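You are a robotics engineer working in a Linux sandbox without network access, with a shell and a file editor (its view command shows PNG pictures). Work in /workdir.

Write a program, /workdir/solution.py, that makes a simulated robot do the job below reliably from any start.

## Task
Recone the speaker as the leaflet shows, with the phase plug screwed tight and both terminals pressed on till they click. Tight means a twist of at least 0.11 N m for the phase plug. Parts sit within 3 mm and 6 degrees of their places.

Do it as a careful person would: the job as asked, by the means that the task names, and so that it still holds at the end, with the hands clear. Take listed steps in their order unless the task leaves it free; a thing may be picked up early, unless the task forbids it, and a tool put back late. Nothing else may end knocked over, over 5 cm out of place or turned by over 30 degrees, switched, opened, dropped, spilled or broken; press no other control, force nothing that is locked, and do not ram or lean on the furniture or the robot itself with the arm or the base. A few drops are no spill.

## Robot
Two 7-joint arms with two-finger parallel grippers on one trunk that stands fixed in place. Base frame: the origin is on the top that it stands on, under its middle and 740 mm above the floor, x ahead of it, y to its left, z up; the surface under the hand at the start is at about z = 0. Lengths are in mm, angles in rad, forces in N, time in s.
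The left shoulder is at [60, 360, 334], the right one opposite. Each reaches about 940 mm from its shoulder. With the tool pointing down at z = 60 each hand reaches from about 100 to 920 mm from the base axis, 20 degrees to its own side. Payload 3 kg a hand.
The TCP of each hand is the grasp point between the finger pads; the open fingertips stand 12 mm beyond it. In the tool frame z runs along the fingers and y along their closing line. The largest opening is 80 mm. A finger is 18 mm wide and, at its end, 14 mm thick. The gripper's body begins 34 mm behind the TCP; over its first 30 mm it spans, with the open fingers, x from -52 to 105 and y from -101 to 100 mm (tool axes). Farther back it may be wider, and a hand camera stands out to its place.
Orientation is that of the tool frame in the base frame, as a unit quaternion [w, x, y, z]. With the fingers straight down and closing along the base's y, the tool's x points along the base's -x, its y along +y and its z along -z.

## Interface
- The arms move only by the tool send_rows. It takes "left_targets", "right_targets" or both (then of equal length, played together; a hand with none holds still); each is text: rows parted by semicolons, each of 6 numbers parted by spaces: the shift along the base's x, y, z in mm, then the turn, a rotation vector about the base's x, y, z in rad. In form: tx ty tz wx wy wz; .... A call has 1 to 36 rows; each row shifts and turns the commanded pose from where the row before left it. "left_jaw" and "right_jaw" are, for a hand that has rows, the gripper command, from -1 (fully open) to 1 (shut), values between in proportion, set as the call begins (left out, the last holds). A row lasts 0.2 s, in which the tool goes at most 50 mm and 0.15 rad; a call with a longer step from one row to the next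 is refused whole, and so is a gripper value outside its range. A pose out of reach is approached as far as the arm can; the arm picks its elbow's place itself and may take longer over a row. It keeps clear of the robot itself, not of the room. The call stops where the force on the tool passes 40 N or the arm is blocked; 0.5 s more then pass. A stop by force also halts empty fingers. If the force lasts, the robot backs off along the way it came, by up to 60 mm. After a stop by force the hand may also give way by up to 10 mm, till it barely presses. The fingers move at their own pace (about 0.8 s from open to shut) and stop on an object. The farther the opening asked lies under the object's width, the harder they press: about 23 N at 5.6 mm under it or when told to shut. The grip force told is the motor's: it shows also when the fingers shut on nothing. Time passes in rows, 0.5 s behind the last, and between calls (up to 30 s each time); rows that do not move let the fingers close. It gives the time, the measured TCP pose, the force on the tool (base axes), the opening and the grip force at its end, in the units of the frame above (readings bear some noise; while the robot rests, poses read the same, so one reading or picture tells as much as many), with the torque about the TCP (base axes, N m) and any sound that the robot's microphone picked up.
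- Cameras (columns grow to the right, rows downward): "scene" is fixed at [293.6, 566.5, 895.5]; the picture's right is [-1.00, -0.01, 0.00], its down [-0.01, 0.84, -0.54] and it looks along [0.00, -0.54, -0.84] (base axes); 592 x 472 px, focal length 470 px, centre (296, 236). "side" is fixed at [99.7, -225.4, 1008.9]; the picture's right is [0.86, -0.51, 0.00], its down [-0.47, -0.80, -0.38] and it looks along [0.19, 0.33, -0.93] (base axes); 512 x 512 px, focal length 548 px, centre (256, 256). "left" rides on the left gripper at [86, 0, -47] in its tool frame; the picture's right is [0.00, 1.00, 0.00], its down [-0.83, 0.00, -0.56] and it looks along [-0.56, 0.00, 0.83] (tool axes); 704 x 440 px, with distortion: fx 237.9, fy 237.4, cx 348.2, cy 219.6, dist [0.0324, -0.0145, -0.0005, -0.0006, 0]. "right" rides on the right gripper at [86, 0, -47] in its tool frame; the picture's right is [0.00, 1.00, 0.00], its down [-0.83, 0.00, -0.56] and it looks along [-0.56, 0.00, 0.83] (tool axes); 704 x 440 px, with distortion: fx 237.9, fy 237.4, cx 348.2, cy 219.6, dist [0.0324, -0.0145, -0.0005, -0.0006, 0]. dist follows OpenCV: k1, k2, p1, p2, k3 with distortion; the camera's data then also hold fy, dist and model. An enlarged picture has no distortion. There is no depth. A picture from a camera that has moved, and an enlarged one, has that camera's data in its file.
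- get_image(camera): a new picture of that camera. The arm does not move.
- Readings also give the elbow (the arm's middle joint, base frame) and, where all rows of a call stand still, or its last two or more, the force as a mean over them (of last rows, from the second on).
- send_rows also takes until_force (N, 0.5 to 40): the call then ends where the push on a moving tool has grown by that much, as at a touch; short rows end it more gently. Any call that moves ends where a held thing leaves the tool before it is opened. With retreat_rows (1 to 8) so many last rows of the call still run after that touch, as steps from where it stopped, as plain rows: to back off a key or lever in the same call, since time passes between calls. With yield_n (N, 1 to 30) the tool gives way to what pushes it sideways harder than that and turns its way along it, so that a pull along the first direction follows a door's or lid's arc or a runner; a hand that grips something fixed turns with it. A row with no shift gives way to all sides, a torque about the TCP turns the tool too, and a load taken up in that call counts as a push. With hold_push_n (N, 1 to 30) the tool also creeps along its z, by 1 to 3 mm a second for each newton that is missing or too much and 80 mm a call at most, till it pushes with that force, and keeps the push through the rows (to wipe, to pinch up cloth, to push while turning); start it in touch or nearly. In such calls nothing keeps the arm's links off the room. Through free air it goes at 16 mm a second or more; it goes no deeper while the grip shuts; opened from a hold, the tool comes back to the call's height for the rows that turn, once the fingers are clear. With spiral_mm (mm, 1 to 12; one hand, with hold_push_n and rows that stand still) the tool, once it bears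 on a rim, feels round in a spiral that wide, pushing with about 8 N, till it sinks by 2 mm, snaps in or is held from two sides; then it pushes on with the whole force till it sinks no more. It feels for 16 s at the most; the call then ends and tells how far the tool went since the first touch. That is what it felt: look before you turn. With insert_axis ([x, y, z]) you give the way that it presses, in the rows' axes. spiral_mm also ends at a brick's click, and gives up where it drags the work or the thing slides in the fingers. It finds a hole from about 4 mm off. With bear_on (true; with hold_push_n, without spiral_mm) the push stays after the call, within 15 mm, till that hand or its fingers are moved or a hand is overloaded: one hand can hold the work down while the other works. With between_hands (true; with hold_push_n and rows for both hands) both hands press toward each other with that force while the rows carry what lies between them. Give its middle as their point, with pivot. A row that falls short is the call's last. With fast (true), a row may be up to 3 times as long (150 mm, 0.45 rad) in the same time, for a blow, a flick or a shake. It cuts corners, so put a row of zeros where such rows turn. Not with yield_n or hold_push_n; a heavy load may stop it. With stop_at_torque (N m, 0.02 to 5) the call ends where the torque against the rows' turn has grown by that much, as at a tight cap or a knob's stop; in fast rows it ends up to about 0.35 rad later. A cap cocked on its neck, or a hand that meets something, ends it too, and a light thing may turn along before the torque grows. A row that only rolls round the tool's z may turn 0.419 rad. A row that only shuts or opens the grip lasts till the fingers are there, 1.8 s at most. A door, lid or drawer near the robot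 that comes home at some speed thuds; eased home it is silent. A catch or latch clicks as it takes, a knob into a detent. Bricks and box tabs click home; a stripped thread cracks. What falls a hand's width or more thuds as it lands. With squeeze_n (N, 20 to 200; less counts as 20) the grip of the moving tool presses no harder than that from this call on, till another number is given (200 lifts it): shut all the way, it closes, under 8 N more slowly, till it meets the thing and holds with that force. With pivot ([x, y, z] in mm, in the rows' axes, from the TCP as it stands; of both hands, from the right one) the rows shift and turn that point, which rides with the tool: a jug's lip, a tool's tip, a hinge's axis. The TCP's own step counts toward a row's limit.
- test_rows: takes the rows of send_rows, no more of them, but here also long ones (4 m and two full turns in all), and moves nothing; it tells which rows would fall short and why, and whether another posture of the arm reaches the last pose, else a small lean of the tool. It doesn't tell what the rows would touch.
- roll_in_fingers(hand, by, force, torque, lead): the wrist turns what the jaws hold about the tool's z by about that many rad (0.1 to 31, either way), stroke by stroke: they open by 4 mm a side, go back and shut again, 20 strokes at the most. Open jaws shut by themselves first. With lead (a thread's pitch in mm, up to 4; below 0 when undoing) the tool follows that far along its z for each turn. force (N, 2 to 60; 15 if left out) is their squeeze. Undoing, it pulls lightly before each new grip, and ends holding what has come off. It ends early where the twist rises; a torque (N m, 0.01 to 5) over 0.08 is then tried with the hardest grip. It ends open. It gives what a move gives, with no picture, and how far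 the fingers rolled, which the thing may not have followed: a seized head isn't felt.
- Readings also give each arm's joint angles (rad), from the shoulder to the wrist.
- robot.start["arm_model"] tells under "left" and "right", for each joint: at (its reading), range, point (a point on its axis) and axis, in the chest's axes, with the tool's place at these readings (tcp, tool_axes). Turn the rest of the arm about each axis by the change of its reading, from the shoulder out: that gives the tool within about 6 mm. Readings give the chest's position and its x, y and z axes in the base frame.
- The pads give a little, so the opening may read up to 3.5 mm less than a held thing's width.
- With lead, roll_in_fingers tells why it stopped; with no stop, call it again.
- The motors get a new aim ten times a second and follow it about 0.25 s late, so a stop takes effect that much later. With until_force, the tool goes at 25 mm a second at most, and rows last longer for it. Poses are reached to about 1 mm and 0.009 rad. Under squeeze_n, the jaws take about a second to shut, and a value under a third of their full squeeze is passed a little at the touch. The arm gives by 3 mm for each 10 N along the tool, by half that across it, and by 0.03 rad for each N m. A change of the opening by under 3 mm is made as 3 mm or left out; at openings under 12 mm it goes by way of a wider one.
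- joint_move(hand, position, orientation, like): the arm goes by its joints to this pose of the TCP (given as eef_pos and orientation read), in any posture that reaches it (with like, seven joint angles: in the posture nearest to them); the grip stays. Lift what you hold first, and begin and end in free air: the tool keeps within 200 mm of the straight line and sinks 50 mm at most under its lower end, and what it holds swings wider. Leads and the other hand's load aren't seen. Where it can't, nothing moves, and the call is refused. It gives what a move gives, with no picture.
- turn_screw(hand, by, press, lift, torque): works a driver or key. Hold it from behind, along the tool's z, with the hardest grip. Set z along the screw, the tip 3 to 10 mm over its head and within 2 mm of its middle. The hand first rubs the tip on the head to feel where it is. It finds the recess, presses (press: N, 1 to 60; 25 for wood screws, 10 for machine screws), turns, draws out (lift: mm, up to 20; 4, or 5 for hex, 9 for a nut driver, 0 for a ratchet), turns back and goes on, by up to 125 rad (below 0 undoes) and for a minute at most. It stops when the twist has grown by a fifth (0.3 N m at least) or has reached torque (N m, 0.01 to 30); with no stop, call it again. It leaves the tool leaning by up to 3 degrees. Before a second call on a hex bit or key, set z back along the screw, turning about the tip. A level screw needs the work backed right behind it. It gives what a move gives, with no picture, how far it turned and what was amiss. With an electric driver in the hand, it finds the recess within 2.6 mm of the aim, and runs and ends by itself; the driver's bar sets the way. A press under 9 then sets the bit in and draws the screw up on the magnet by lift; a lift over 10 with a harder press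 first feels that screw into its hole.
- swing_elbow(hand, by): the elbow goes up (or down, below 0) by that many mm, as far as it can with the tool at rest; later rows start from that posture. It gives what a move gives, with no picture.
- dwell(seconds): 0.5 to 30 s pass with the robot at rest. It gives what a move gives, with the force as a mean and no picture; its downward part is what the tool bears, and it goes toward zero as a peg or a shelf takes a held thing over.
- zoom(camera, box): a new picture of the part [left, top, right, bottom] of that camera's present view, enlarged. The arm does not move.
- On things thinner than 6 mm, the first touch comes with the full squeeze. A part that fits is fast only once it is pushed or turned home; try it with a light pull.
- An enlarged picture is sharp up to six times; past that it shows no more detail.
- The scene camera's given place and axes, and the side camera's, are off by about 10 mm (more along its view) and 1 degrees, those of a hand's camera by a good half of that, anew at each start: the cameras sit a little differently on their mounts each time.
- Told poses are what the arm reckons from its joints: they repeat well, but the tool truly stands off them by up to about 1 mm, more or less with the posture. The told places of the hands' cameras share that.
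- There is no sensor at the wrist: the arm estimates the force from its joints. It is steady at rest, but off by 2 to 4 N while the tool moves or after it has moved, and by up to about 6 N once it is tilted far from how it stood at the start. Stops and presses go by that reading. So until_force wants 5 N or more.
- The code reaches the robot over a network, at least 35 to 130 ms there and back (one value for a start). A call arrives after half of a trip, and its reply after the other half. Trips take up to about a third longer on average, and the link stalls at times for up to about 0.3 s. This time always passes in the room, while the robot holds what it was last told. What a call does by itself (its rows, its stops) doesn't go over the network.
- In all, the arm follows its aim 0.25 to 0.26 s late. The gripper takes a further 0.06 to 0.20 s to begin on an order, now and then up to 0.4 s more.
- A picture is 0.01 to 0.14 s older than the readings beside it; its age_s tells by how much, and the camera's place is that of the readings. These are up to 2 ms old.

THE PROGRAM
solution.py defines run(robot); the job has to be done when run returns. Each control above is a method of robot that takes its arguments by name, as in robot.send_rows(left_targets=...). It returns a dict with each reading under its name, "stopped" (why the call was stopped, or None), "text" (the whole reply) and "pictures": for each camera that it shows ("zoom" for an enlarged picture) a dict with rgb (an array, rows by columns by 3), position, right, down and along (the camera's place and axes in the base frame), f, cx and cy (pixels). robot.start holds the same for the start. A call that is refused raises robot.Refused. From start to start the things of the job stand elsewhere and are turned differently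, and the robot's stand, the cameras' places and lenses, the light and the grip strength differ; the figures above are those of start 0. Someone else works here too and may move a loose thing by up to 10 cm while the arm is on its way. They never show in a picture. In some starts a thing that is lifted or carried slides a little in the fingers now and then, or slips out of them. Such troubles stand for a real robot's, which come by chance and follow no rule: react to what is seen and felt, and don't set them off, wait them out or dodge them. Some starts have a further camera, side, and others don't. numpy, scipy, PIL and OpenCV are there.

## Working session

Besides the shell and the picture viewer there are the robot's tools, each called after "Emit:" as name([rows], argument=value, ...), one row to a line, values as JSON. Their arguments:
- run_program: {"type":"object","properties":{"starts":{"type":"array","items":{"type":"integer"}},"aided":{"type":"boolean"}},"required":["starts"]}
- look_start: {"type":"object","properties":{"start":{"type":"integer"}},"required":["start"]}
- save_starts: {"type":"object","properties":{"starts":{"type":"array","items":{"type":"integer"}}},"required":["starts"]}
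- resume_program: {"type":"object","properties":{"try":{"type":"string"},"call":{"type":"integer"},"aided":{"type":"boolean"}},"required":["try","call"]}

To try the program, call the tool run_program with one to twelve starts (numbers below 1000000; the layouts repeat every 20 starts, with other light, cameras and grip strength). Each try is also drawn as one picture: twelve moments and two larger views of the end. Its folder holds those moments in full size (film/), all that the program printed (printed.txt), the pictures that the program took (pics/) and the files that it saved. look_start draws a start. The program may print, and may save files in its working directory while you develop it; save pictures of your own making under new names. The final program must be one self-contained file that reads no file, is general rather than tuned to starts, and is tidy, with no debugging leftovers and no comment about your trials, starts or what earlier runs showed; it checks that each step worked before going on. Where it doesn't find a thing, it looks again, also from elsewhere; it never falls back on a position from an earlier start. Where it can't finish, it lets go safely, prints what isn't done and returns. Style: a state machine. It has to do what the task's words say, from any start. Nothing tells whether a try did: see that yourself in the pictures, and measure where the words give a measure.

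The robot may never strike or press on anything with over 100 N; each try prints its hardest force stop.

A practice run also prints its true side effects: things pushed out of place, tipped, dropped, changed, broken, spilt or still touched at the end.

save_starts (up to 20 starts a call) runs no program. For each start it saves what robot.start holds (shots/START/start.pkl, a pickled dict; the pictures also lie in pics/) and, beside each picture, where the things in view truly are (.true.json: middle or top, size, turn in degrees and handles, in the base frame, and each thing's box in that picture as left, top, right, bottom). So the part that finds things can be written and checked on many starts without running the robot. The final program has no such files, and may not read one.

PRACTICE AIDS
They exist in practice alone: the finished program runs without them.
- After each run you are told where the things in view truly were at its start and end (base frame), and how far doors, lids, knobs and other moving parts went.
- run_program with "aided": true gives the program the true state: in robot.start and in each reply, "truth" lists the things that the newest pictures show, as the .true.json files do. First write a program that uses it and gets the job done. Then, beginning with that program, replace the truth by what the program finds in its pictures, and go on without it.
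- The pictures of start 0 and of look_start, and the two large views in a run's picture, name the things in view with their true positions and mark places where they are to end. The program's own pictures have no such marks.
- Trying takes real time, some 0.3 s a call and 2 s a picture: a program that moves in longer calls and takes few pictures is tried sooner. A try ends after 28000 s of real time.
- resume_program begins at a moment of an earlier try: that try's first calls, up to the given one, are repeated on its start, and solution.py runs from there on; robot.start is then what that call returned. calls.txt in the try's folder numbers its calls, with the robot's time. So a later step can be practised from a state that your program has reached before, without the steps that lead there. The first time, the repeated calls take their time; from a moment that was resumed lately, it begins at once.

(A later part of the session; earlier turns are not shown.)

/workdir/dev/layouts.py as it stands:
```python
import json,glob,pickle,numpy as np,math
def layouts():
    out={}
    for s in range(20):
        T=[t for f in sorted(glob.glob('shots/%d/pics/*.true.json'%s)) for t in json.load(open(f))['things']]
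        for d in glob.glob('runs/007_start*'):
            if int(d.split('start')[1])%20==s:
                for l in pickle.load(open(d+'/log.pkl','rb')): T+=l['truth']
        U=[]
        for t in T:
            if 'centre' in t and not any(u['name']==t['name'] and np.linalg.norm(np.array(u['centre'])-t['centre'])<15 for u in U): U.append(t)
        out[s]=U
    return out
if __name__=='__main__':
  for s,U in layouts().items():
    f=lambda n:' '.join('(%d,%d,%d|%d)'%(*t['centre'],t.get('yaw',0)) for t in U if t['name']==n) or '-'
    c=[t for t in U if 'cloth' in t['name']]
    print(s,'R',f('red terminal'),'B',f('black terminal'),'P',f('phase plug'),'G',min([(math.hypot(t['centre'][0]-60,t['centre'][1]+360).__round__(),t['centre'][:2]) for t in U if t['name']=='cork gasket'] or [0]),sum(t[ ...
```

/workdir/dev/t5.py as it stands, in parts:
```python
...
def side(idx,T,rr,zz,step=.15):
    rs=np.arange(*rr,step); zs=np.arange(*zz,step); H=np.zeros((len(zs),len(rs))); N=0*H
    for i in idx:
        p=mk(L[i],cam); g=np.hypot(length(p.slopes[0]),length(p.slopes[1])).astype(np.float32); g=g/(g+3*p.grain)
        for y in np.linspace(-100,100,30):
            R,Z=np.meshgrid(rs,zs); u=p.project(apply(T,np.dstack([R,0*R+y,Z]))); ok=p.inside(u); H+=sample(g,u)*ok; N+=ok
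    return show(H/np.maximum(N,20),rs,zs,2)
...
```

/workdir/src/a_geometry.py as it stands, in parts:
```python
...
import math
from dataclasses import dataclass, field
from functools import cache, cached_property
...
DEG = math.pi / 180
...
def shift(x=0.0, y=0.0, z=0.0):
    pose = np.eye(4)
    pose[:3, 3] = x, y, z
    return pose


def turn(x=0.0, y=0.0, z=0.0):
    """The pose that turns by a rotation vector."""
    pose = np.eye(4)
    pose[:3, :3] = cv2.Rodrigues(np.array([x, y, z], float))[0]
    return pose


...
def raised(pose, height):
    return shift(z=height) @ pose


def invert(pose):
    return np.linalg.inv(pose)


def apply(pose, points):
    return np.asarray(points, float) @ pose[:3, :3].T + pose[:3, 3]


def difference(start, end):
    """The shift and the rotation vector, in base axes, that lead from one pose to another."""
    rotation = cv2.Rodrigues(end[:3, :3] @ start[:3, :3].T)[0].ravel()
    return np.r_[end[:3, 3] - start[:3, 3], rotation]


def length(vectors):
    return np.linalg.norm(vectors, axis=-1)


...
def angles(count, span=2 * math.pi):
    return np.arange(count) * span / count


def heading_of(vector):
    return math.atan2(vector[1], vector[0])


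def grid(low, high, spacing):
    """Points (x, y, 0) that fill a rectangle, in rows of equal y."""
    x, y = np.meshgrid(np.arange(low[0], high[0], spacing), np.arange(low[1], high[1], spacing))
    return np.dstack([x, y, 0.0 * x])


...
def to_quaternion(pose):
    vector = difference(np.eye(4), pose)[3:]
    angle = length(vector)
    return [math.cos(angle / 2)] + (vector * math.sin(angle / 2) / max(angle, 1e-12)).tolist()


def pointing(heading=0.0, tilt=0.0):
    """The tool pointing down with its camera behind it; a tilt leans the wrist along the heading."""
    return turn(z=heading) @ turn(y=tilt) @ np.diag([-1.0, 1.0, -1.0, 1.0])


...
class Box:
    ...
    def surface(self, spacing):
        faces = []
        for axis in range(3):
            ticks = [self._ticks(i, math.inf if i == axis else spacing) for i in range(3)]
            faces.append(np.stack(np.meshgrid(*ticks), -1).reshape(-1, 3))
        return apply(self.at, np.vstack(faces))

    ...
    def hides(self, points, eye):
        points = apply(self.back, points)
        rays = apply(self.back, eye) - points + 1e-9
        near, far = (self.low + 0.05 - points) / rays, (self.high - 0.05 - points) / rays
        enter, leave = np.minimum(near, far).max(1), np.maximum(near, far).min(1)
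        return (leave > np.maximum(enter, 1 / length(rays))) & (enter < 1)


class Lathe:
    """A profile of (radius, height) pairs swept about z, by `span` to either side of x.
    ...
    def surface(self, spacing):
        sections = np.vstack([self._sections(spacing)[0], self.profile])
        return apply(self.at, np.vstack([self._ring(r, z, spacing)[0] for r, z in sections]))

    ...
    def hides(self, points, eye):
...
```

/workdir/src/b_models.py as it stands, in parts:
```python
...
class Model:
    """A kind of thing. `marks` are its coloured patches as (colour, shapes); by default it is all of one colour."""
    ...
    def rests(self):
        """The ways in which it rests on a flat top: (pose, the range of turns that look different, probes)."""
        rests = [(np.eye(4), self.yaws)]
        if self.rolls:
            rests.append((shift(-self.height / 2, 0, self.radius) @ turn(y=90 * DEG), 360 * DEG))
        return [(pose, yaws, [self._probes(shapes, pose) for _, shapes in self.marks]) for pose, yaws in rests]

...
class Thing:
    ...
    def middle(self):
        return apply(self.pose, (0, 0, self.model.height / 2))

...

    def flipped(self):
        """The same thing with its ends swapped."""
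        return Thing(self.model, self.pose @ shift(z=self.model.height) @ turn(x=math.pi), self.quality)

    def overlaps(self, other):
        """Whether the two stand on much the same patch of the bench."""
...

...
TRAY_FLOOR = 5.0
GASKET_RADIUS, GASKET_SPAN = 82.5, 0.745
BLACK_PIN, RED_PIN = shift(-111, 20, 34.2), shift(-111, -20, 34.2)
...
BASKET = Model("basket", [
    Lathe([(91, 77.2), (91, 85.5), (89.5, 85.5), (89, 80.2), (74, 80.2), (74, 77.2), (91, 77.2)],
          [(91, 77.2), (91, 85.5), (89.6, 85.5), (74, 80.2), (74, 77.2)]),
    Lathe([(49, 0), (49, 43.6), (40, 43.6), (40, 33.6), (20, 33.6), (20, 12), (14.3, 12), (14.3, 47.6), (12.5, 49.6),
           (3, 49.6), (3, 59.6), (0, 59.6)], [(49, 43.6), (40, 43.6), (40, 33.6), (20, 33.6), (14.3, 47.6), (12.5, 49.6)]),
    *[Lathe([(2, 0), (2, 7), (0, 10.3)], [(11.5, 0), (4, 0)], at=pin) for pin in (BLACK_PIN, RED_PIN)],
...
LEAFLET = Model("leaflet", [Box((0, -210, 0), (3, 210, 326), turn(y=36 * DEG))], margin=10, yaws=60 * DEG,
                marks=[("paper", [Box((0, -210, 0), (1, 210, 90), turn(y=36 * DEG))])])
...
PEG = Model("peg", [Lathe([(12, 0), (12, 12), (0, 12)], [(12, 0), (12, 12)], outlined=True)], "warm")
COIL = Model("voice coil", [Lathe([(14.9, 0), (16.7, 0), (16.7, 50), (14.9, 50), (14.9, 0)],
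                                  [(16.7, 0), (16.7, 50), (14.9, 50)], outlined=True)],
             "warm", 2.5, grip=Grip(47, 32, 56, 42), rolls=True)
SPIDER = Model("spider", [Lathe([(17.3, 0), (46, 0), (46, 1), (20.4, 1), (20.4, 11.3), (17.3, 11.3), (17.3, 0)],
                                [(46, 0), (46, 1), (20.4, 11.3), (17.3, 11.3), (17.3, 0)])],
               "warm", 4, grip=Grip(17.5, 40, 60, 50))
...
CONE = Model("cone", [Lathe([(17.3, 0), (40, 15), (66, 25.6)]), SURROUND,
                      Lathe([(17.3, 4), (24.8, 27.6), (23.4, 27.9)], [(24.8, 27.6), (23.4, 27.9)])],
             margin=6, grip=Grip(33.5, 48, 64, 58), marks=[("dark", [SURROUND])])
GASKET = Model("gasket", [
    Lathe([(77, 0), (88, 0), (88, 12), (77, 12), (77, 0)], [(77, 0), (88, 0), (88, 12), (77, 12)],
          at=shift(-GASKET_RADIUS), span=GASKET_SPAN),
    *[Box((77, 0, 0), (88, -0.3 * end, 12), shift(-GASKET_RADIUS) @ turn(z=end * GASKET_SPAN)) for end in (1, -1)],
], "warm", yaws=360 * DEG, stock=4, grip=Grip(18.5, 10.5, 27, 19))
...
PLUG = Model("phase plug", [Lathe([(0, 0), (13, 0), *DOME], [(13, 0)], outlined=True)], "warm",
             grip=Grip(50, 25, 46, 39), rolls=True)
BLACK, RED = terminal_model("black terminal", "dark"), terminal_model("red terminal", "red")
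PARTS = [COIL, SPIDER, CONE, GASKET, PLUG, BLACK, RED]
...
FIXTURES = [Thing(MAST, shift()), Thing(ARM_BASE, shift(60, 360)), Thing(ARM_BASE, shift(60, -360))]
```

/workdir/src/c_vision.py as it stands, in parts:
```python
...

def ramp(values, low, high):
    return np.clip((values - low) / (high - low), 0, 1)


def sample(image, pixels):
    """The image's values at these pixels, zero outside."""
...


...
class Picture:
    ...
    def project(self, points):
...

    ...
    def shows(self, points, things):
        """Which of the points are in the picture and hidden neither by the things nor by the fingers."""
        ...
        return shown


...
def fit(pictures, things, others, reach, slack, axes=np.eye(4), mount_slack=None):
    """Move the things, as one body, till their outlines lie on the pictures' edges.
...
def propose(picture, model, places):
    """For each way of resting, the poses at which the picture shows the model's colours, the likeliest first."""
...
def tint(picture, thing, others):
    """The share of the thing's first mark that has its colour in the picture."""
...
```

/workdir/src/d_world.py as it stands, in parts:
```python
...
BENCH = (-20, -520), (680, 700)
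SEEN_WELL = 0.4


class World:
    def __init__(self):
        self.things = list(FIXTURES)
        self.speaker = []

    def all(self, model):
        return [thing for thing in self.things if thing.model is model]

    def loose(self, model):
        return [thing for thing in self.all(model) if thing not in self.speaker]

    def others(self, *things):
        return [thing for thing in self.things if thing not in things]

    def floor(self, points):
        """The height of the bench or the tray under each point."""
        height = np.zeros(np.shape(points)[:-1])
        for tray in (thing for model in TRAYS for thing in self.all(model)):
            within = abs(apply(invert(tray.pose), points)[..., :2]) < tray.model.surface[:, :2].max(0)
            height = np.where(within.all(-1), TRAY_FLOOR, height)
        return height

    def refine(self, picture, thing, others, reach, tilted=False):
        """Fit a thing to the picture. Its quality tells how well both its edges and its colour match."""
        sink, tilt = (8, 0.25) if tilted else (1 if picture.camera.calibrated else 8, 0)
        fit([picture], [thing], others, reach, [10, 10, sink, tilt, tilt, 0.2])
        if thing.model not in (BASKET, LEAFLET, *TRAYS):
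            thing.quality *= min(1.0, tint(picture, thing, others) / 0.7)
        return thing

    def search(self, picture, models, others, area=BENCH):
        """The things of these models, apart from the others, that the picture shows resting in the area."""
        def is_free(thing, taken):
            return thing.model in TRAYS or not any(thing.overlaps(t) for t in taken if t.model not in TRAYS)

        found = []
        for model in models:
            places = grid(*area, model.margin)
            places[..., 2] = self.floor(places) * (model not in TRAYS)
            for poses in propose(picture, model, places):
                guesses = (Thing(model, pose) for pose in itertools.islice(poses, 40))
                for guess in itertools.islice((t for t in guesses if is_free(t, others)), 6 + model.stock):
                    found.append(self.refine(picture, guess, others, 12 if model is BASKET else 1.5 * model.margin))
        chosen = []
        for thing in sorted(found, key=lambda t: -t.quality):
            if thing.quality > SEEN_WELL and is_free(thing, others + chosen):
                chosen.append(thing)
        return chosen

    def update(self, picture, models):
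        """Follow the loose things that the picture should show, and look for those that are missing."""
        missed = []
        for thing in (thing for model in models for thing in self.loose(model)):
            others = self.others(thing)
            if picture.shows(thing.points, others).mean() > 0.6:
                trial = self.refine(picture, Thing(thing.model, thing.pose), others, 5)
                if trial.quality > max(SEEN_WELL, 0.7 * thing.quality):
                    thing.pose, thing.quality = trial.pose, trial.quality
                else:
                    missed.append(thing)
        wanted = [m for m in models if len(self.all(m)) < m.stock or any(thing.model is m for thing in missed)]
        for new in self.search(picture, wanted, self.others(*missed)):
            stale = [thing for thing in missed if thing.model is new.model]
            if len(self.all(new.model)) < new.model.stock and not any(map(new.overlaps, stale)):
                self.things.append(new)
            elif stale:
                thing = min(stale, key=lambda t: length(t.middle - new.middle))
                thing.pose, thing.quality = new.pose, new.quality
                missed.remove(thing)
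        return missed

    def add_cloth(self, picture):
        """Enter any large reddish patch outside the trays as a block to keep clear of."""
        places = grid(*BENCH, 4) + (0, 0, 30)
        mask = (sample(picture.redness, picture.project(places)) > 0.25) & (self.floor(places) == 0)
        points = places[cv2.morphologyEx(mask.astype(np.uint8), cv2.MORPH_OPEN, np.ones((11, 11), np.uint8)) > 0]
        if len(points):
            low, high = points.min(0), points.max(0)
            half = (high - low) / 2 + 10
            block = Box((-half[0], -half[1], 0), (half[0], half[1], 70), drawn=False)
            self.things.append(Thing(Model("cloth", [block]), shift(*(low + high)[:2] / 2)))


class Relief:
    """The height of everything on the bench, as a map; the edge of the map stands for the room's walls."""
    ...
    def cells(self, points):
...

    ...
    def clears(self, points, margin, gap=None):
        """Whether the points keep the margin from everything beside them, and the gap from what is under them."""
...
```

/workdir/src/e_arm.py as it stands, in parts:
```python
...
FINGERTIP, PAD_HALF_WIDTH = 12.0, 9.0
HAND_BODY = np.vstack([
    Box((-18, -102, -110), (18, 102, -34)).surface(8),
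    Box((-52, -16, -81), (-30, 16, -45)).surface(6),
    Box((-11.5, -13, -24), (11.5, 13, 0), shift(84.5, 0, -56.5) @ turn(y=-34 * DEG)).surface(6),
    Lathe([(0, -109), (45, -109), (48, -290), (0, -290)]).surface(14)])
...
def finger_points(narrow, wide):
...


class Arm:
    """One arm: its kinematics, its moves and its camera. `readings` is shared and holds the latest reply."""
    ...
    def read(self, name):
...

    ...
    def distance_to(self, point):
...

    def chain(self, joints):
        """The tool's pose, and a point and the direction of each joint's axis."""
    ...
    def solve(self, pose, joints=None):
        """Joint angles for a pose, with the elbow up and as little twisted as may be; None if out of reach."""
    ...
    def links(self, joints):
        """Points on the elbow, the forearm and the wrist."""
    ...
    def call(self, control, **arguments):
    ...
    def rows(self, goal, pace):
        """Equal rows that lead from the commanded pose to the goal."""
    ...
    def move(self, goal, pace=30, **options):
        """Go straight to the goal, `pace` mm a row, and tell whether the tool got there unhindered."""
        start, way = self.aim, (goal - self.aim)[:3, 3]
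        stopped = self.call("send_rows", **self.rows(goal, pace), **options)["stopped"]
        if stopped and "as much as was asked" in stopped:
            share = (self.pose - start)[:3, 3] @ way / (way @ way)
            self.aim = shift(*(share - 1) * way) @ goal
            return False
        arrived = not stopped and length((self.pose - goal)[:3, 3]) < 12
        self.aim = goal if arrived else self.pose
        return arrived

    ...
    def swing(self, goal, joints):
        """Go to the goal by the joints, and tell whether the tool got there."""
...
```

```bash
cd /workdir && python3 - <<'E'
s=open('src/e_arm.py').read()
s=s.replace('''        stopped = self.call("send_rows", **self.rows(goal, pace), **options)["stopped"]
        if stopped and "as much as was asked" in stopped:''','''        reply = self.call("send_rows", **self.rows(goal, pace), **options)
        if "as much as was asked" in reply["text"]:''')
s=s.replace("arrived = not stopped and length((self.pose - goal)[:3, 3]) < 12",'arrived = not reply["stopped"] and length((self.pose - goal)[:3, 3]) < 12')
open('src/e_arm.py','w').write(s)

s=open('src/b_models.py').read()
s+='''

@dataclass(frozen=True, eq=False)
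class Seat:
    """A part's place in the basket. It may first touch `entry` above it, and is screwed or pressed down `rest`."""
    model: Model
    pose: np.ndarray
    entry: float
    rest: float = 0.0


STEPS = [
    [Seat(COIL, shift(z=12), 48)],
    [Seat(SPIDER, shift(z=43.7), 19)],
    [Seat(CONE, shift(z=56.4), 6)],
    [Seat(GASKET, turn(z=angle) @ shift(GASKET_RADIUS - 0.3, 0, 82), 5) for angle in angles(4)],
    [Seat(PLUG, shift(z=49.6), 35, rest=4.5)],
    [Seat(BLACK, BLACK_PIN, 11, rest=1), Seat(RED, RED_PIN, 11, rest=1)],
]
'''
open('src/b_models.py','w').write(s)

s=open('src/d_world.py').read()
a=s.index('class World:'); b=s.index('    def add_cloth')
s=s[:a]+'''class World:
    def __init__(self):
        self.things = list(FIXTURES)
        self.seated = {}

    def all(self, model):
        return [thing for thing in self.things if thing.model is model]

    def loose(self, model):
        return [thing for thing in self.all(model) if thing not in self.seated.values()]

    def others(self, *things):
        return [thing for thing in self.things if thing not in things]

    @property
    def speaker(self):
        """The basket and the parts that are seated in it."""
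        return [*self.all(BASKET), *self.seated.values()]

    def place(self, seat):
        """Where a part is to end. The spider and the cone are centred on the coil as it stands."""
        pose = self.speaker[0].pose @ seat.pose
        if seat.model in (SPIDER, CONE):
            pose[:2, 3] = self.all(COIL)[0].pose[:2, 3]
        return pose

    def floor(self, points):
        """The height of the bench or the tray under each point."""
        height = np.zeros(np.shape(points)[:-1])
        for tray in (thing for model in TRAYS for thing in self.all(model)):
            within = abs(apply(invert(tray.pose), points)[..., :2]) < tray.model.surface[:, :2].max(0)
            height = np.where(within.all(-1), TRAY_FLOOR, height)
        return height

    def search(self, picture, models, others, area=BENCH):
        """The things of these models, apart from the others, that the picture shows resting in the area."""
        def is_free(thing, taken):
            return thing.model in TRAYS or not any(thing.overlaps(t) for t in taken if t.model not in TRAYS)

        found = []
        for model in models:
            places = grid(*area, model.margin)
            places[..., 2] = self.floor(places) * (model not in TRAYS)
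            for poses in propose(picture, model, places):
                guesses = (Thing(model, pose) for pose in itertools.islice(poses, 40))
                for guess in itertools.islice((t for t in guesses if is_free(t, others)), 5 + model.stock):
                    found.append(refined(picture, guess, others, 12 if model is BASKET else 1.5 * model.margin))
        chosen = []
        for thing in sorted(found, key=lambda t: -t.quality):
            if thing.quality > SEEN_WELL and is_free(thing, others + chosen):
                chosen.append(thing)
        return chosen

    def update(self, picture, models):
        """Follow the loose things that the picture should show, and look for those that are missing."""
        missed = []
        for thing in (thing for model in models for thing in self.loose(model)):
            others = self.others(thing)
            if picture.shows(thing.points, others).mean() > 0.6:
                trial = refined(picture, thing, others, 5)
                if trial.quality > max(SEEN_WELL, 0.7 * thing.quality):
                    thing.become(trial)
                else:
                    missed.append(thing)
        wanted = [m for m in models if len(self.all(m)) < m.stock or any(thing.model is m for thing in missed)]
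        for new in self.search(picture, wanted, self.others(*missed)):
            stale = [thing for thing in missed if thing.model is new.model]
            if len(self.all(new.model)) < new.model.stock and not any(map(new.overlaps, stale)):
                self.things.append(new)
            elif stale:
                thing = min(stale, key=lambda t: length(t.middle - new.middle))
                thing.become(new)
                missed.remove(thing)

    def pin_down(self, picture, thing):
        """Find how a thing rests from a close picture, and tell whether it is there."""
        others = self.others(thing)
        level = self.search(picture, [thing.model], others, (thing.middle - 40, thing.middle + 40))[:1]
        leaning = [refined(picture, guess, others, 6, leaning=True) for guess in (thing, *level)]
        best = max(level + leaning, key=lambda t: t.quality + 0.12 * (t in level))
        if best.quality > SEEN_WELL:
            thing.become(right_way_round(picture, best, others) if thing.model.rolls else best)
        return best.quality > SEEN_WELL

    def follow_speaker(self, picture, *held):
        """Correct the speaker's pose from a picture, looking for it anew if need be, and tell whether it is seen."""
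        speaker = self.speaker
        others = [*self.others(*speaker), *held]
        before = speaker[0].pose

        def guesses():
            yield before
            yield from (basket.pose for basket in self.search(picture, [BASKET], []))

        for pose in guesses():
            trial = [Thing(thing.model, pose @ invert(before) @ thing.pose) for thing in speaker]
            if fit([picture], trial, others, 4, [3, 3, 0.5, 0, 0, 0.01]) > SEEN_WELL:
                for thing, fitted in zip(speaker, trial):
                    thing.become(fitted)
                return True
        return False

'''+s[b:]
s=s.replace("SEEN_WELL = 0.4\n","")
open('src/d_world.py','w').write(s)

s=open('src/b_models.py').read()
s=s.replace('''    def flipped(self):''','''    def become(self, other):
        self.pose, self.quality = other.pose, other.quality

    def flipped(self):''')
open('src/b_models.py','w').write(s)

s=open('src/c_vision.py').read()
s=s.replace('''def ramp(values''','''SEEN_WELL = 0.4


def ramp(values''')
s+='''

def refined(picture, thing, others, reach, leaning=False):
    """A copy of the thing, fitted to the picture. A part's quality tells how well its colour matches, too."""
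    thing = Thing(thing.model, thing.pose)
    sink, tilt = (6, 0.2) if leaning else (0.4 if picture.camera.calibrated else 8, 0)
    fit([picture], [thing], others, reach, [10, 10, sink, tilt, tilt, 0.2])
    if thing.model not in (BASKET, LEAFLET, *TRAYS):
        thing.quality *= min(1.0, tint(picture, thing, others) / 0.7)
    return thing


def right_way_round(picture, thing, others):
    """The cylinder, or its flipped self, by what marks its foot: the flat end, the winding or the hole."""
    def mean(image, radius, height):
        points = apply(thing.pose, Lathe([(radius, height), (radius + 0.01, height)]).surface(0.5))
        points = points[picture.shows(points, [thing, *others])]
        return np.median(sample(image, picture.project(points))) if len(points) > 3 else np.nan

    height = thing.model.height
    if thing.model is PLUG:
        return max(thing, refined(picture, thing.flipped(), others, 3), key=lambda t: t.quality)
    if thing.model is COIL:
        wrong = mean(picture.redness, 16.7, height - 8) - mean(picture.redness, 16.7, 8) > 0.05
    else:
        foot, top = (mean(picture.light, 5, z) - mean(picture.light, 1, z) for z in (0, height))
        wrong = foot < HOLE_SHADE or top > HOLE_SHADE
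    return thing.flipped() if wrong else thing
'''
s=s.replace("SEEN_WELL = 0.4\n","SEEN_WELL = 0.4\nHOLE_SHADE = 0.12\n")
open('src/c_vision.py','w').write(s)
E
cat > src/f_plan.py <<'E'


# ---------------------------------------------------------------------------------------------
# Planning: where to look from, how to take a thing, where to put it, and by which way
# ---------------------------------------------------------------------------------------------

SEAT, TURN, SHIFT = range(3)
TRAVEL_HEIGHTS = (0, 90, 130, 170, 210, 260)
TRAVEL_MARGIN = 21
SET_DOWN_AREA = (200, -330), (470, 430)


@dataclass
class Take:
    """A way to take a thing: to seat it, to turn it by a quarter, or to shift it to where it can be taken better."""
    purpose: int
    model: Model
    hold: np.ndarray
    width: float
    end_tilts: tuple = ()
    cost: float = 0.0
    arm: Arm = None
    opening: float = 0.0

    @property
    def release(self):
        return self.width + self.model.grip.release - self.model.grip.width


def tip_depth(tilt):
    """How far under the tool's point the fingers reach at this tilt."""
    return FINGERTIP * math.cos(tilt) + PAD_HALF_WIDTH * abs(math.sin(tilt))


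def quarter_turn(tilt):
    """The tilts at which to set down a cylinder; it drops by the last few degrees of the turn itself."""
    return tuple(tilt - math.copysign(90 - left, tilt) * DEG for left in (0, 6, 12))


def upright_takes(thing):
    model, grip = thing.model, thing.model.grip
    spots = [(turn(z=angle), 0) for angle in angles(24)]
    if model is GASKET:
        spots = [(shift(-GASKET_RADIUS) @ turn(z=aside * DEG) @ shift(GASKET_RADIUS) @ turn(z=way * DEG), abs(aside) / 5)
                 for aside in (0, 15, -15, 28, -28) for way in (90, -90)]
    for (spot, cost), tilt in itertools.product(spots, np.radians([0, 20, -20, 35, -30])):
        hold = spot @ shift(-grip.ahead, 0, grip.height + tip_depth(tilt) - FINGERTIP) @ pointing(0, tilt)
        yield Take(SHIFT if tilt else SEAT, model, hold, grip.width, (tilt,), cost + abs(tilt))


def upside_down_takes(thing):
    model = thing.model
    for heading, tilt in itertools.product(angles(12), np.radians([48, -30])):
        aside = math.copysign(max(0, tip_depth(tilt) + 2 - model.radius), tilt)
        pose = thing.flipped().pose @ turn(z=heading) @ shift(aside, 0, max(17, 0.55 * model.height)) @ pointing(0, tilt)
        yield Take(TURN, model, invert(thing.pose) @ pose, model.grip.width, quarter_turn(tilt))


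def lying_takes(thing, floor):
    model, heading = thing.model, heading_of(thing.pose[:3, 2])

    def hold(along, facing, tilt, aside=0):
        x, y, z = apply(thing.pose, (0, 0, along))
        pose = shift(x, y, max(z, floor + 2 + tip_depth(tilt))) @ turn(z=heading + facing) @ shift(aside)
        return invert(thing.pose) @ pose @ pointing(0, tilt)

    for tilt, share in itertools.product(np.radians([48, 42, 36, -30, -24]), (0.55, 0.68)):
        yield Take(TURN, model, hold(max(17, share * model.height), math.pi * (tilt < 0), tilt), model.grip.width,
                   quarter_turn(tilt), 3 * share - abs(tilt))
    for tilt, facing in itertools.product(np.radians([0, 20, -20, 35, -30, 48]), (0, math.pi)):
        for share in (0.5, 0.38, 0.62):
            yield Take(SHIFT, model, hold(share * model.height, facing, tilt), model.grip.width, (tilt,),
                       abs(tilt) + 5 * abs(share - 0.5))
        for aside in (0, 5, -5) if model is not PLUG else ():
            yield Take(SHIFT, model, hold(model.height / 2, facing + 90 * DEG, tilt, aside), model.height, (tilt,),
                       abs(tilt) + abs(aside) / 5 + 0.5)


def strain(arm, pose):
    """A rough cost of a pose: least at middle reach, with the hand turned the way that the arm points."""
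    bearing = heading_of(pose[:3, 3] - arm.shoulder) + 90 * DEG
    twist = math.remainder(heading_of(pose[:3, 1]) - bearing, 2 * math.pi)
    return ((arm.distance_to(pose[:3, 3]) - 520) / 170) ** 2 + 0.3 * twist ** 2


class Planner:
    """Plans among the things of the world as they are now, leaving out those in `without`."""

    def __init__(self, arms, world, *without):
        self.arms, self.world, self.relief = arms, world, Relief(world, *without)

    def room(self, pose, narrow, wide):
        """The margin that the hand keeps at a pose while its fingers go between two openings; 0 if too little."""
        fingers, body = apply(pose, finger_points(narrow, wide)), apply(pose, HAND_BODY)
        kept = itertools.takewhile(lambda m: self.relief.clears(fingers, m, 1) and self.relief.clears(body, 2 * m),
                                   (1.5, 3, 6))
        return max(kept, default=0)

    def ladder(self, arm, pose, joints=None):
        """The pose, raised to one travelling height after another as far as the arm can, with its joint angles."""
        for height in TRAVEL_HEIGHTS:
            rung = raised(pose, max(0, height - pose[2, 3]))
            joints = arm.solve(rung, joints)
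            if joints is None or not self.relief.clears(arm.links(joints), 12):
                return
            yield rung, joints

    def reaches(self, arm, pose):
        return len(list(itertools.islice(self.ladder(arm, pose), 4))) == 4

    def route(self, arm, goal, load):
        """The lowest clear way to the goal: where to rise to, where to swing to, and the joint angles there."""
        starts = list(self.ladder(arm, arm.aim, arm.joints)) or [(arm.aim, arm.joints)]
        ends = list(self.ladder(arm, goal))
        opening = round(arm.read("opening"))
        hand = np.vstack([HAND_BODY, finger_points(opening, opening), *load])
        for level in range(len(TRAVEL_HEIGHTS) if ends else 0):
            (start, first), (end, last) = starts[:level + 1][-1], ends[:level + 1][-1]
            path = np.linspace(first, last, int(abs(last - first).max() / 0.07) + 2)
            if all(self.relief.clears(apply(arm.chain(joints)[0], hand), TRAVEL_MARGIN)
                   and self.relief.clears(arm.links(joints), 6) for joints in path):
                return start, end, last
        return None

    def view(self, arm, point, heading, elevation, distance):
        """The pose from which the arm's camera looks at a point; None if the arm cannot go there."""
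        pose = pointing(heading, elevation - math.acos(arm.eye[2, 2]) * -1 - 90 * DEG)
        eye = pose @ arm.eye
        pose = shift(*point - distance * eye[:3, 2] - eye[:3, 3]) @ pose
        hand = apply(pose, np.vstack([HAND_BODY, finger_points(80, 80)]))
        return pose if self.relief.clears(hand, TRAVEL_MARGIN) and self.reaches(arm, pose) else None

    def views(self, thing, arms):
        """Arms and poses from which to see a thing well, the best first. A lying cylinder is seen along its axis."""
        def cost(option):
            arm, heading, (elevation, distance) = option
            across = math.sin(heading - heading_of(axis)) ** 2 * (abs(axis[2]) < 0.5)
            return strain(arm, shift(*thing.middle) @ pointing(heading)) + 6 * across + (distance - 190) / 50

        axis, others = thing.pose[:3, 2], self.world.others(thing)
        stands = [(58 * DEG, 190), (50 * DEG, 215), (70 * DEG, 230), (58 * DEG, 270), (85 * DEG, 290), (45 * DEG, 330)]
        for arm, heading, stand in sorted(itertools.product(arms, angles(18), stands), key=cost):
            pose = self.view(arm, thing.middle, heading, *stand)
            if pose is not None:
                eye = (pose @ arm.eye)[:3, 3]
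                if thing in self.world.speaker or np.any([t.hides(thing.points, eye) for t in others], 0).mean() < 0.4:
                    yield arm, pose

    def takes(self, thing, seats):
        """The ways to take a thing after which it can also be put somewhere, the best first."""
        model, upward = thing.model, thing.pose[2, 2]
        if upward > 0.8:
            ways = upright_takes(thing)
        elif model.rolls:
            ways = upside_down_takes(thing) if upward < -0.8 else lying_takes(thing, self.world.floor(thing.middle))
        else:
            ways = ()
        options = []
        for way in ways:
            pose = thing.pose @ way.hold
            for opening, penalty in ((way.width + model.grip.approach - model.grip.width, 0), (way.release, 1)):
                room = self.room(pose, way.width, opening)
                options += [replace(way, arm=arm, opening=opening, cost=way.cost + penalty + 6 / room + strain(arm, pose))
                            for arm in self.arms if room]
        for take in sorted(options, key=lambda t: (t.purpose, t.cost)):
            if self.reaches(take.arm, thing.pose @ take.hold):
                ends = self.seatings(take, seats) if take.purpose == SEAT else self.set_downs(take, thing.middle)
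                if next(ends, None) is not None:
                    yield take

    def seatings(self, take, seats):
        """The seats that a take allows, each with a turn of the part about its axis, the best first."""
        options = []
        for seat, spin in itertools.product(seats, [0] if take.model.yaws else angles(36)):
            pose = self.world.place(seat) @ turn(z=spin) @ take.hold
            room = self.room(pose, take.release, take.release)
            if room and seat.model is take.model:
                options.append((3 / room + strain(take.arm, pose), seat, spin, pose))
        for _, seat, spin, pose in sorted(options, key=lambda option: option[0]):
            if self.reaches(take.arm, pose):
                yield seat, spin

    @cached_property
    def free_places(self):
        """Level places on the bench and in the trays, each with the radius that is free around it."""
        places = grid(*SET_DOWN_AREA, 30).reshape(-1, 3)
        places[:, 2] = self.world.floor(places)
        level = (self.relief.heights <= TRAY_FLOOR) & (self.relief.fixed == 0)
        free = cv2.distanceTransform(level.astype(np.uint8), cv2.DIST_L2, 5) * Relief.CELL
        return places, free[self.relief.cells(places)]

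    def set_downs(self, take, origin):
        """Tool poses at which a take can set its thing down, in the open and in easy reach, the best first."""
        model, arm = take.model, take.arm
        places, free = self.free_places
        cost = (length(places - origin) / 300 + ((length((places - arm.shoulder)[:, :2]) - 520) / 130) ** 2
                - np.minimum(free, 80) / 25 - places[:, 2] / 3)
        cost[(free < model.reach + 15) | (length(places - origin) < 50 * (take.purpose == SHIFT))] = np.inf
        for place in places[np.argsort(cost)[:min(10, np.isfinite(cost).sum())]]:
            options = []
            for heading, (rank, tilt) in itertools.product(angles(12), enumerate(take.end_tilts)):
                thing = Thing(model, pointing(heading, tilt) @ invert(take.hold))
                pose = shift(*place - (*thing.middle[:2], thing.points[:, 2].min())) @ pointing(heading, tilt)
                room = self.room(pose, take.release, take.release)
                if room:
                    options.append((9 / room + rank / 2 + strain(arm, pose), pose))
            for _, pose in sorted(options, key=lambda option: option[0]):
                if self.reaches(arm, pose) and self.can_go_on(Thing(model, pose @ invert(take.hold))):
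                    yield pose

    def can_go_on(self, thing):
        """Whether a cylinder that is left lying like this can be stood up from there."""
        if abs(thing.pose[2, 2]) > 0.8:
            return True
        turns = (way for way in lying_takes(thing, self.world.floor(thing.middle)) if way.purpose == TURN)
        return any(self.room(thing.pose @ way.hold, way.width, way.model.grip.approach) >= 3
                   and any(self.reaches(arm, thing.pose @ way.hold) for arm in self.arms) for way in turns)
E
sed -i 's/pointing(heading, elevation - math.acos(arm.eye\[2, 2\]) \* -1 - 90 \* DEG)/pointing(heading, elevation - math.asin(arm.eye[2, 2]))/' src/f_plan.py
sed -i 's/from dataclasses import dataclass, field/from dataclasses import dataclass, field, replace/' src/a_geometry.py
cat > dev/p_off.py <<'E'
import sys,pickle,glob,time
sys.path.insert(0,'dev')
from layouts import layouts
exec(''.join(open(f).read() for f in sorted(glob.glob('src/[a-f]_*.py'))))
np.set_printoptions(precision=0,suppress=True,linewidth=200)
def world_of(U,flip=0):
    w=World()
    for t in U:
        n=t['name']; c=np.array(t['centre'],float); y=t.get('yaw',0)*DEG+90*DEG
        at=lambda z:shift(c[0],c[1],z)@turn(z=y)
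        if 'basket' in n: w.things.append(Thing(BASKET,at(0)@shift(16.7)))
        elif 'leaflet' in n: w.things.append(Thing(LEAFLET,at(0)@shift(-96.5)))
        elif 'tray' in n: w.things.append(Thing(TRAYS['green' in n],at(0)))
        elif 'gasket' in n: w.things.append(Thing(GASKET,at(5)@shift(10)))
        elif 'cloth' in n: w.things.append(Thing(Model('cloth',[Box((-110,-100,0),(110,100,70))]),shift(c[0],c[1])))
        else:
            m=[m for m in PARTS if m.name in n][0]
            if t['tilt']>45: w.things.append(Thing(m,shift(c[0],c[1],c[2]-m.radius if m is PLUG else (5 if c[2]>10 else 0))@turn(z=y-(90*DEG if m is PLUG else 0)+flip*math.pi)@m.rests[1][0]))
            else: w.things.append(Thing(m,at(5)))
            if m is CONE: w.things.append(Thing(PEG,at(5)))
    return w
def desc(pose): return '(%.0f %.0f h%.0f t%.0f)'%(*pose[:2,3],(heading_of(pose[:3,1])/DEG-90+180)%360-180,math.degrees(math.asin(-pose[2,0]))*-1)
if __name__=='__main__':
  LY=layouts(); st=pickle.load(open('shots/1/start.pkl','rb'))
  arms=[Arm(None,s,st,None) for s in('right','left')]
  for s in eval(sys.argv[1]):
   for flip in (0,1):
    w=world_of(LY[s],flip); out=[]; t0=time.time()
    if not w.all(BASKET): print(s,'no basket'); continue
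    for step in STEPS:
        seats=list(step); stuck=[]
        while seats:
            T=[t for m in {x.model for x in seats} for t in w.loose(m) if t not in stuck]
            if not T: break
            t=T[0]; pl=Planner(arms,w,t); show=not flip or t.model in (PLUG,BLACK,RED)
            v=next(Planner(arms,w).views(t,arms),None) if show else 1
            k=next(pl.takes(t,seats),None)
            if k is None: out.append(t.model.name[:3]+' NONE'); stuck.append(t); continue
            g=t.pose@k.hold
            if show and (v is None or k.purpose or pl.room(g,k.width,k.opening)<3 or len(sys.argv)>2): out.append('%s %s%s%s r%g%s'%(t.model.name[:3],'STX'[k.purpose],k.arm.side[0],desc(g),pl.room(g,k.width,k.opening),' NOVIEW' if v is None else ''))
            if k.purpose==SEAT:
                seat,spin=next(pl.seatings(k,seats)); t.pose=w.place(seat); w.seated[seat]=t; seats.remove(seat)
            else:
                P=next(pl.set_downs(k,t.middle)); t.pose=P@invert(k.hold)
                if len(sys.argv)>2: out[-1]+='>'+desc(P)
                if t.pose[2,2]>.8: t.pose=shift(*t.middle[:2],w.floor(t.middle))
    print(s,flip,'%.0fs'%(time.time()-t0),' | '.join(out),flush=True)
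E
python3 dev/p_off.py "[0]" v
```

```text
0 0 5s voi Xr(250 218 h77 t20) r6>(200 -30 h60 t20) | voi Sl(200 -30 h-105 t0) r6 | spi Sr(423 -151 h35 t0) r6 | con Sr(354 321 h62 t0) r6 | gas Sr(424 -309 h52 t0) r3 | gas Sl(387 -263 h-100 t0) r6 | gas Sl(333 -254 h-100 t0) r6 | gas Sl(281 -222 h-85 t0) r6 | pha NONE | red Tl(109 -102 h-2 t42) r6>(350 -172 h-90 t-36) | red Sl(348 -177 h-60 t0) r6 | bla Xl(277 -111 h-36 t35) r3>(320 -150 h-60 t35) | bla Tl(316 -144 h-60 t-24) r6>(324 -156 h-60 t54) | bla Sl(318 -147 h-60 t0) r6Traceback (most recent call last):
  File "/workdir/dev/p_off.py", line 45, in <module>
    if len(sys.argv)>2: out[-1]+='>'+desc(P)
                        ~~~^^^^
IndexError: list index out of range
```

```bash
cd /workdir && cat > dev/e9.py <<'E'
def run(robot):
    import pickle
    np.set_printoptions(precision=2,suppress=True,linewidth=200)
    R=dict(robot.start)
    arms={s:Arm(robot,s,R,p) for s,p in (('left',shift(330,600,330)@pointing(30*DEG)),('right',shift(580,-385,330)@pointing()))}
    def park(a): 
        print('park',a.side,a.swing(a.park,a.solve(a.park)))
    park(arms['left']); park(arms['right'])
    def probe(a,x,y,z,h,t,v=False):
        P=shift(x,y,z)@pointing(h*DEG,t*DEG); q=a.solve(P)
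        if q is None: return '-'
        H=raised(P,170-z); qh=a.solve(H,q)
        if qh is None: return '^'
        if not a.swing(H,qh): return 'J'
        dq=abs(a.joints-qh).max()
        txt=robot.test_rows(**a.rows(P,30))['text']
        if v: print(txt[:400])
        return ('Y' if 'every row is in reach' in txt else 'R')+('*' if dq>.3 else '')
    a=arms['right']
    for x,y,z in ((250,218,52),(228,295,20),(204,266,20),(197,296,55),(170,300,20),(246,360,20)):
        print((x,y),' '.join('%d:%s'%(h,probe(a,x,y,z,h,0)) for h in range(-30,240,30)))
    park(a); a=arms['left']
    for x,y,z in ((271,-344,23),(227,-275,23),(174,-278,19),(134,-210,19),(113,-144,19),(102,-102,19),(70,-138,19)):
        print((x,y),' '.join('%d:%s'%(h,probe(a,x,y,z,h,0,h==-90 and x==174)) for h in range(-210,30,30)))
    park(a); a=arms['right']
    for x,y,z in ((174,-278,19),(134,-210,19),(108,-190,19),(113,-144,19),(41,-138,19)):
        b=round(heading_of((x-60,y+360))/DEG)
        print((x,y),b,' '.join('%d,%d:%s'%(h,t,probe(a,x,y,z,b+h,t)) for h,t in ((0,20),(0,35),(0,48),(40,35),(-40,35),(40,48),(-40,48),(180,-20),(180,-30),(140,-30))))
E
cat src/[a-f]_*.py dev/e9.py > solution.py
```

```text
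(no output)
```

Emit:
run_program(starts=[2], aided=true)

```text
start 2: the program ran to its end; ended at 109 s after 182 calls; force stops 0; side effects: none; picture: runs/016_start2/film.png
truly, at the start (base frame, mm): voice coil middle [260.0, 228.0, 30.0], turned -90.0 degrees; yellow spider middle [422.0, -112.0, 11.0], turned -88.0 degrees; paper cone middle [367.0, 328.0, 20.0], turned -90.0 degrees; cork gasket middle [453.0, -227.0, 11.0], turned -88.0 degrees; cork gasket middle [399.0, -229.0, 11.0], turned -88.0 degrees; cork gasket middle [345.0, -230.0, 11.0], turned -88.0 degrees; cork gasket middle [291.0, -232.0, 11.0], turned -88.0 degrees; phase plug middle [253.0, 298.0, 36.0], turned -90.0 degrees; red terminal middle [281.0, -70.0, 13.0], turned -13.0 degrees; black terminal middle [202.0, -141.0, 8.0], turned -25.0 degrees; cream parts tray middle [363.0, -176.0, 7.0], turned -88.0 degrees; recone leaflet middle [605.0, 79.0, 133.0], turned -90.0 degrees; speaker basket middle [340.0, 65.0, 43.0], turned -90.0 degrees; green parts tray middle [345.0, 310.0, 9.0], turned -90.0 degrees
truly, at the end (base frame, mm): voice coil middle [260.0, 228.0, 30.0], turned -90.0 degrees; yellow spider middle [422.0, -112.0, 11.0], turned -88.0 degrees; paper cone middle [367.0, 328.0, 20.0], turned -90.0 degrees; cork gasket middle [453.0, -227.0, 11.0], turned -88.0 degrees; cork gasket middle [399.0, -229.0, 11.0], turned -88.0 degrees; cork gasket middle [345.0, -230.0, 11.0], turned -88.0 degrees; cork gasket middle [291.0, -232.0, 11.0], turned -88.0 degrees; phase plug middle [253.0, 298.0, 36.0], turned -90.0 degrees; red terminal middle [281.0, -70.0, 13.0], turned -13.0 degrees; black terminal middle [202.0, -141.0, 8.0], turned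 -25.0 degrees; red grille cloth middle [436.0, 557.0, 21.0], its own corners [[453.0, 646.0, 1.0], [517.0, 550.0, 1.0], [337.0, 503.0, 1.0], [367.0, 551.0, 37.0]], 23% lying open; cream parts tray middle [363.0, -176.0, 7.0], turned -88.0 degrees; speaker basket middle [340.0, 65.0, 43.0], turned -90.0 degrees; green parts tray middle [345.0, 310.0, 9.0], turned -90.0 degrees
park left True
park right True
(250, 218) -30:Y 0:Y 30:Y 60:Y 90:Y 120:Y 150:Y 180:Y 210:Y
(228, 295) -30:J 0:J 30:J 60:J 90:J 120:J 150:J 180:J 210:J
(204, 266) -30:J 0:J 30:J 60:J 90:J 120:J 150:J 180:J 210:J
(197, 296) -30:J 0:J 30:J 60:J 90:J 120:J 150:J 180:J 210:J
(170, 300) -30:J 0:J 30:J 60:J 90:J 120:J 150:J 180:J 210:J
(246, 360) -30:J 0:J 30:J 60:J 90:J 120:J 150:J 180:J 210:J
park right True
(271, -344) -210:J -180:J -150:J -120:J -90:J -60:J -30:J 0:J
(227, -275) -210:J -180:J -150:J -120:J -90:J -60:J -30:J 0:J
(174, -278) -210:J -180:J -150:J -120:J -90:J -60:J -30:J 0:J
(134, -210) -210:J -180:J -150:J -120:J -90:J -60:J -30:J 0:J
(113, -144) -210:Y -180:Y -150:Y -120:Y -90:Y -60:Y -30:Y 0:Y
(102, -102) -210:Y -180:Y -150:Y -120:Y -90:Y -60:Y -30:Y 0:Y
(70, -138) -210:J -180:J -150:J -120:J -90:J -60:J -30:J 0:J
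park left True
(174, -278) 36 0,20:- 0,35:- 0,48:Y 40,35:- -40,35:- 40,48:^ -40,48:^ 180,-20:- 180,-30:- 140,-30:-
(134, -210) 64 0,20:- 0,35:- 0,48:Y 40,35:- -40,35:- 40,48:Y -40,48:Y 180,-20:- 180,-30:- 140,-30:-
(108, -190) 74 0,20:- 0,35:^ 0,48:Y 40,35:- -40,35:- 40,48:R -40,48:Y 180,-20:- 180,-30:- 140,-30:-
(113, -144) 76 0,20:- 0,35:Y 0,48:Y 40,35:Y -40,35:Y 40,48:R -40,48:Y 180,-20:- 180,-30:Y 140,-30:Y
(41, -138) 95 0,20:- 0,35:R 0,48:J 40,35:J -40,35:R 40,48:J -40,48:R 180,-20:- 180,-30:R 140,-30:R
```

```bash
cd /workdir && cat > dev/e9.py <<'E'
def run(robot):
    import pickle
    np.set_printoptions(precision=2,suppress=True,linewidth=200)
    R=dict(robot.start)
    arms={s:Arm(robot,s,R,p) for s,p in (('left',shift(330,600,330)@pointing(30*DEG)),('right',shift(580,-385,330)@pointing()))}
    def park(a): a.swing(a.park,a.solve(a.park))
    park(arms['left']); park(arms['right'])
    def probe(a,x,y,z,h,t):
        P=shift(x,y,z)@pointing(h*DEG,t*DEG); q=a.solve(P)
        print((x,y,z,h,t),'T:',robot.test_rows(**a.rows(P,400))['text'][:520].replace('\n',' / '))
        try: print('   J:',a.call('joint_move',hand=a.side,position=[x,y,z],orientation=to_quaternion(P),like=q.tolist())['stopped'],a.joints-q); a.aim=P
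        except robot.Refused as e: print('   J:',str(e)[:400])
    a=arms['right']
    probe(a,330,200,170,70,0)
    probe(a,228,295,170,150,0)
    probe(a,246,360,170,160,0)
    probe(a,246,360,100,160,0)
    probe(a,246,360,100,-30,-30)
    park(a); a=arms['left']
    probe(a,330,-200,170,-70,0)
    probe(a,271,-344,170,-90,0)
    probe(a,271,-344,100,-90,0)
    probe(a,227,-275,100,-120,0)
    probe(a,134,-210,100,-120,0)
    probe(a,70,-138,100,-120,0)
E
cat src/[a-f]_*.py dev/e9.py > solution.py
```

```text
(no output)
```

Emit:
run_program(starts=[2], aided=true)

```text
start 2: the program crashed; ended at 8 s after 11 calls; force stops 0; side effects: none; picture: runs/017_start2/film.png
truly, at the start (base frame, mm): voice coil middle [260.0, 228.0, 30.0], turned -90.0 degrees; yellow spider middle [422.0, -112.0, 11.0], turned -88.0 degrees; paper cone middle [367.0, 328.0, 20.0], turned -90.0 degrees; cork gasket middle [453.0, -227.0, 11.0], turned -88.0 degrees; cork gasket middle [399.0, -229.0, 11.0], turned -88.0 degrees; cork gasket middle [345.0, -230.0, 11.0], turned -88.0 degrees; cork gasket middle [291.0, -232.0, 11.0], turned -88.0 degrees; phase plug middle [253.0, 298.0, 36.0], turned -90.0 degrees; red terminal middle [281.0, -70.0, 13.0], turned -13.0 degrees; black terminal middle [202.0, -141.0, 8.0], turned -25.0 degrees; cream parts tray middle [363.0, -176.0, 7.0], turned -88.0 degrees; recone leaflet middle [605.0, 79.0, 133.0], turned -90.0 degrees; speaker basket middle [340.0, 65.0, 43.0], turned -90.0 degrees; green parts tray middle [345.0, 310.0, 9.0], turned -90.0 degrees
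truly, at the end (base frame, mm): voice coil middle [260.0, 228.0, 30.0], turned -90.0 degrees; yellow spider middle [422.0, -112.0, 11.0], turned -88.0 degrees; paper cone middle [367.0, 328.0, 20.0], turned -90.0 degrees; cork gasket middle [453.0, -227.0, 11.0], turned -88.0 degrees; cork gasket middle [399.0, -229.0, 11.0], turned -88.0 degrees; cork gasket middle [345.0, -230.0, 11.0], turned -88.0 degrees; cork gasket middle [291.0, -232.0, 11.0], turned -88.0 degrees; phase plug middle [253.0, 298.0, 36.0], turned -90.0 degrees; red terminal middle [281.0, -70.0, 13.0], turned -13.0 degrees; black terminal middle [202.0, -141.0, 8.0], turned -25.0 degrees; speaker basket middle [340.0, 65.0, 43.0], turned -90.0 degrees; green parts tray middle [345.0, 310.0, 9.0], turned -90.0 degrees; recone leaflet middle [605.0, 79.0, 133.0], turned -90.0 degrees; red grille cloth middle [436.0, 557.0, 21.0], its own corners [[453.0, 646.0, 1.0], [517.0, 550.0, 1.0], [337.0, 503.0, 1.0], [367.0, 551.0, 37.0]], 23% lying open; cream parts tray middle [363.0, -176.0, 7.0], turned -88.0 degrees
(330, 200, 170, 70, 0) T: every row is in reach
   J: None [-0.03  0.    0.03 -0.   -0.01  0.    0.  ]
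(228, 295, 170, 150, 0) T: every row is in reach
   J: it found no way there; nothing moved
(246, 360, 170, 160, 0) T: right hand would fall short: row 12, 13, 14 (row 12: the arm would meet the other arm; short by 6.0 mm and 0.052 rad; no clear posture reaches the last pose from here; it does with the tool turned by [0.175, 0.489, 0.0] rad about the base axes)
   J: it found no way there; nothing moved
(246, 360, 100, 160, 0) T: right hand would fall short: row 12, 13, 14 (row 12: the arm would meet the other arm; short by 7.0 mm and 0.052 rad; no clear posture reaches the last pose from here; it does with the tool turned by [0.244, -0.087, 0.0] rad about the base axes)
   J: it found no way there; nothing moved
(246, 360, 100, -30, -30) T: right hand would fall short: row 9, 10, 11, 12, 13, 14, 15, 16 (row 9: the arm would meet the other arm; short by 12.0 mm and 0.105 rad; no clear posture reaches the last pose from here)
Traceback (most recent call last):
  File "solution.py", line 1172, in run
    probe(a,246,360,100,-30,-30)
    ~~~~~^^^^^^^^^^^^^^^^^^^^^^^
  File "solution.py", line 1165, in probe
    try: print('   J:',a.call('joint_move',hand=a.side,position=[x,y,z],orientation=to_quaternion(P),like=q.tolist())['stopped'],a.joints-q); a.aim=P
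                                                                                                          ^^^^^^^^
AttributeError: 'NoneType' object has no attribute 'tolist'
```

```bash
cd /workdir && cat > dev/e9.py <<'E'
def run(robot):
    import re
    R=dict(robot.start)
    arms={s:Arm(robot,s,R,p) for s,p in (('left',shift(330,600,330)@pointing(30*DEG)),('right',shift(580,-385,330)@pointing()))}
    def go(a,P):
        if not a.swing(P,a.solve(P)): print('refused',P[:3,3])
    go(arms['left'],arms['left'].park); go(arms['right'],arms['right'].park)
    def near(a,c,az,h,z,t=0,far=300):
        d=np.array([math.cos(az*DEG),math.sin(az*DEG),0]); P=shift(*(np.array([*c,z])+far*d))@pointing(h*DEG,t*DEG)
        st=difference(a.aim,P); rows=[st]+[np.r_[-8*d,0,0,0]]*28
        txt=robot.test_rows(**{a.side+'_targets':'; '.join(' '.join('%.4f'%v for v in r) for r in rows)})['text']
        m=re.search(r'\(row (\d+): ([^;]*)',txt)
        if not m: return 'all'
        why=m.group(2); k='o' if 'other arm' in why else 'r' if 'reach' in why else why[-14:]
        return '%d%s'%(far-8*(int(m.group(1))-2),k)
    a=arms['right']; o=arms['left']
    for paz,r in ((42,361),(20,560),(65,361),(90,361)):
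        go(o,shift(60+r*math.cos(paz*DEG),360+r*math.sin(paz*DEG),330)@pointing(paz*DEG))
        out=[]
        for dh in (180,90):
            go(a,shift(360,150,200)@pointing((dh-20)*DEG))
            out.append('dh%d '%dh+' '.join(near(a,(60,360),az,az+dh,z) for z in (20,130) for az in (-50,-25,0)))
        print('leftpark',paz,' | '.join(out))
    go(o,o.park); go(a,a.park); a,o=o,a
    for paz,r in ((-3,520),(-10,400),(15,600)):
        go(o,shift(60+r*math.cos(paz*DEG),-360+r*math.sin(paz*DEG),350)@pointing(0))
        out=[]
        for dh in (180,270):
            go(a,shift(340,-60,200)@pointing((dh-360+40)*DEG))
            out.append('dh%d '%dh+' '.join(near(a,(60,-360),az,az+dh,z) for z in (20,130) for az in (5,30,55,75)))
        print('rightpark',paz,' | '.join(out))
    go(o,o.park)
    for dh in (180,270):
        go(a,shift(340,-60,200)@pointing((dh-360-40)*DEG))
        print('mast',dh,' '.join(near(a,(0,0),az,az+dh,z) for z in (20,130) for az in (0,-30,-50,-70)))
E
cat src/[a-f]_*.py dev/e9.py > solution.py
```

```text
(no output)
```

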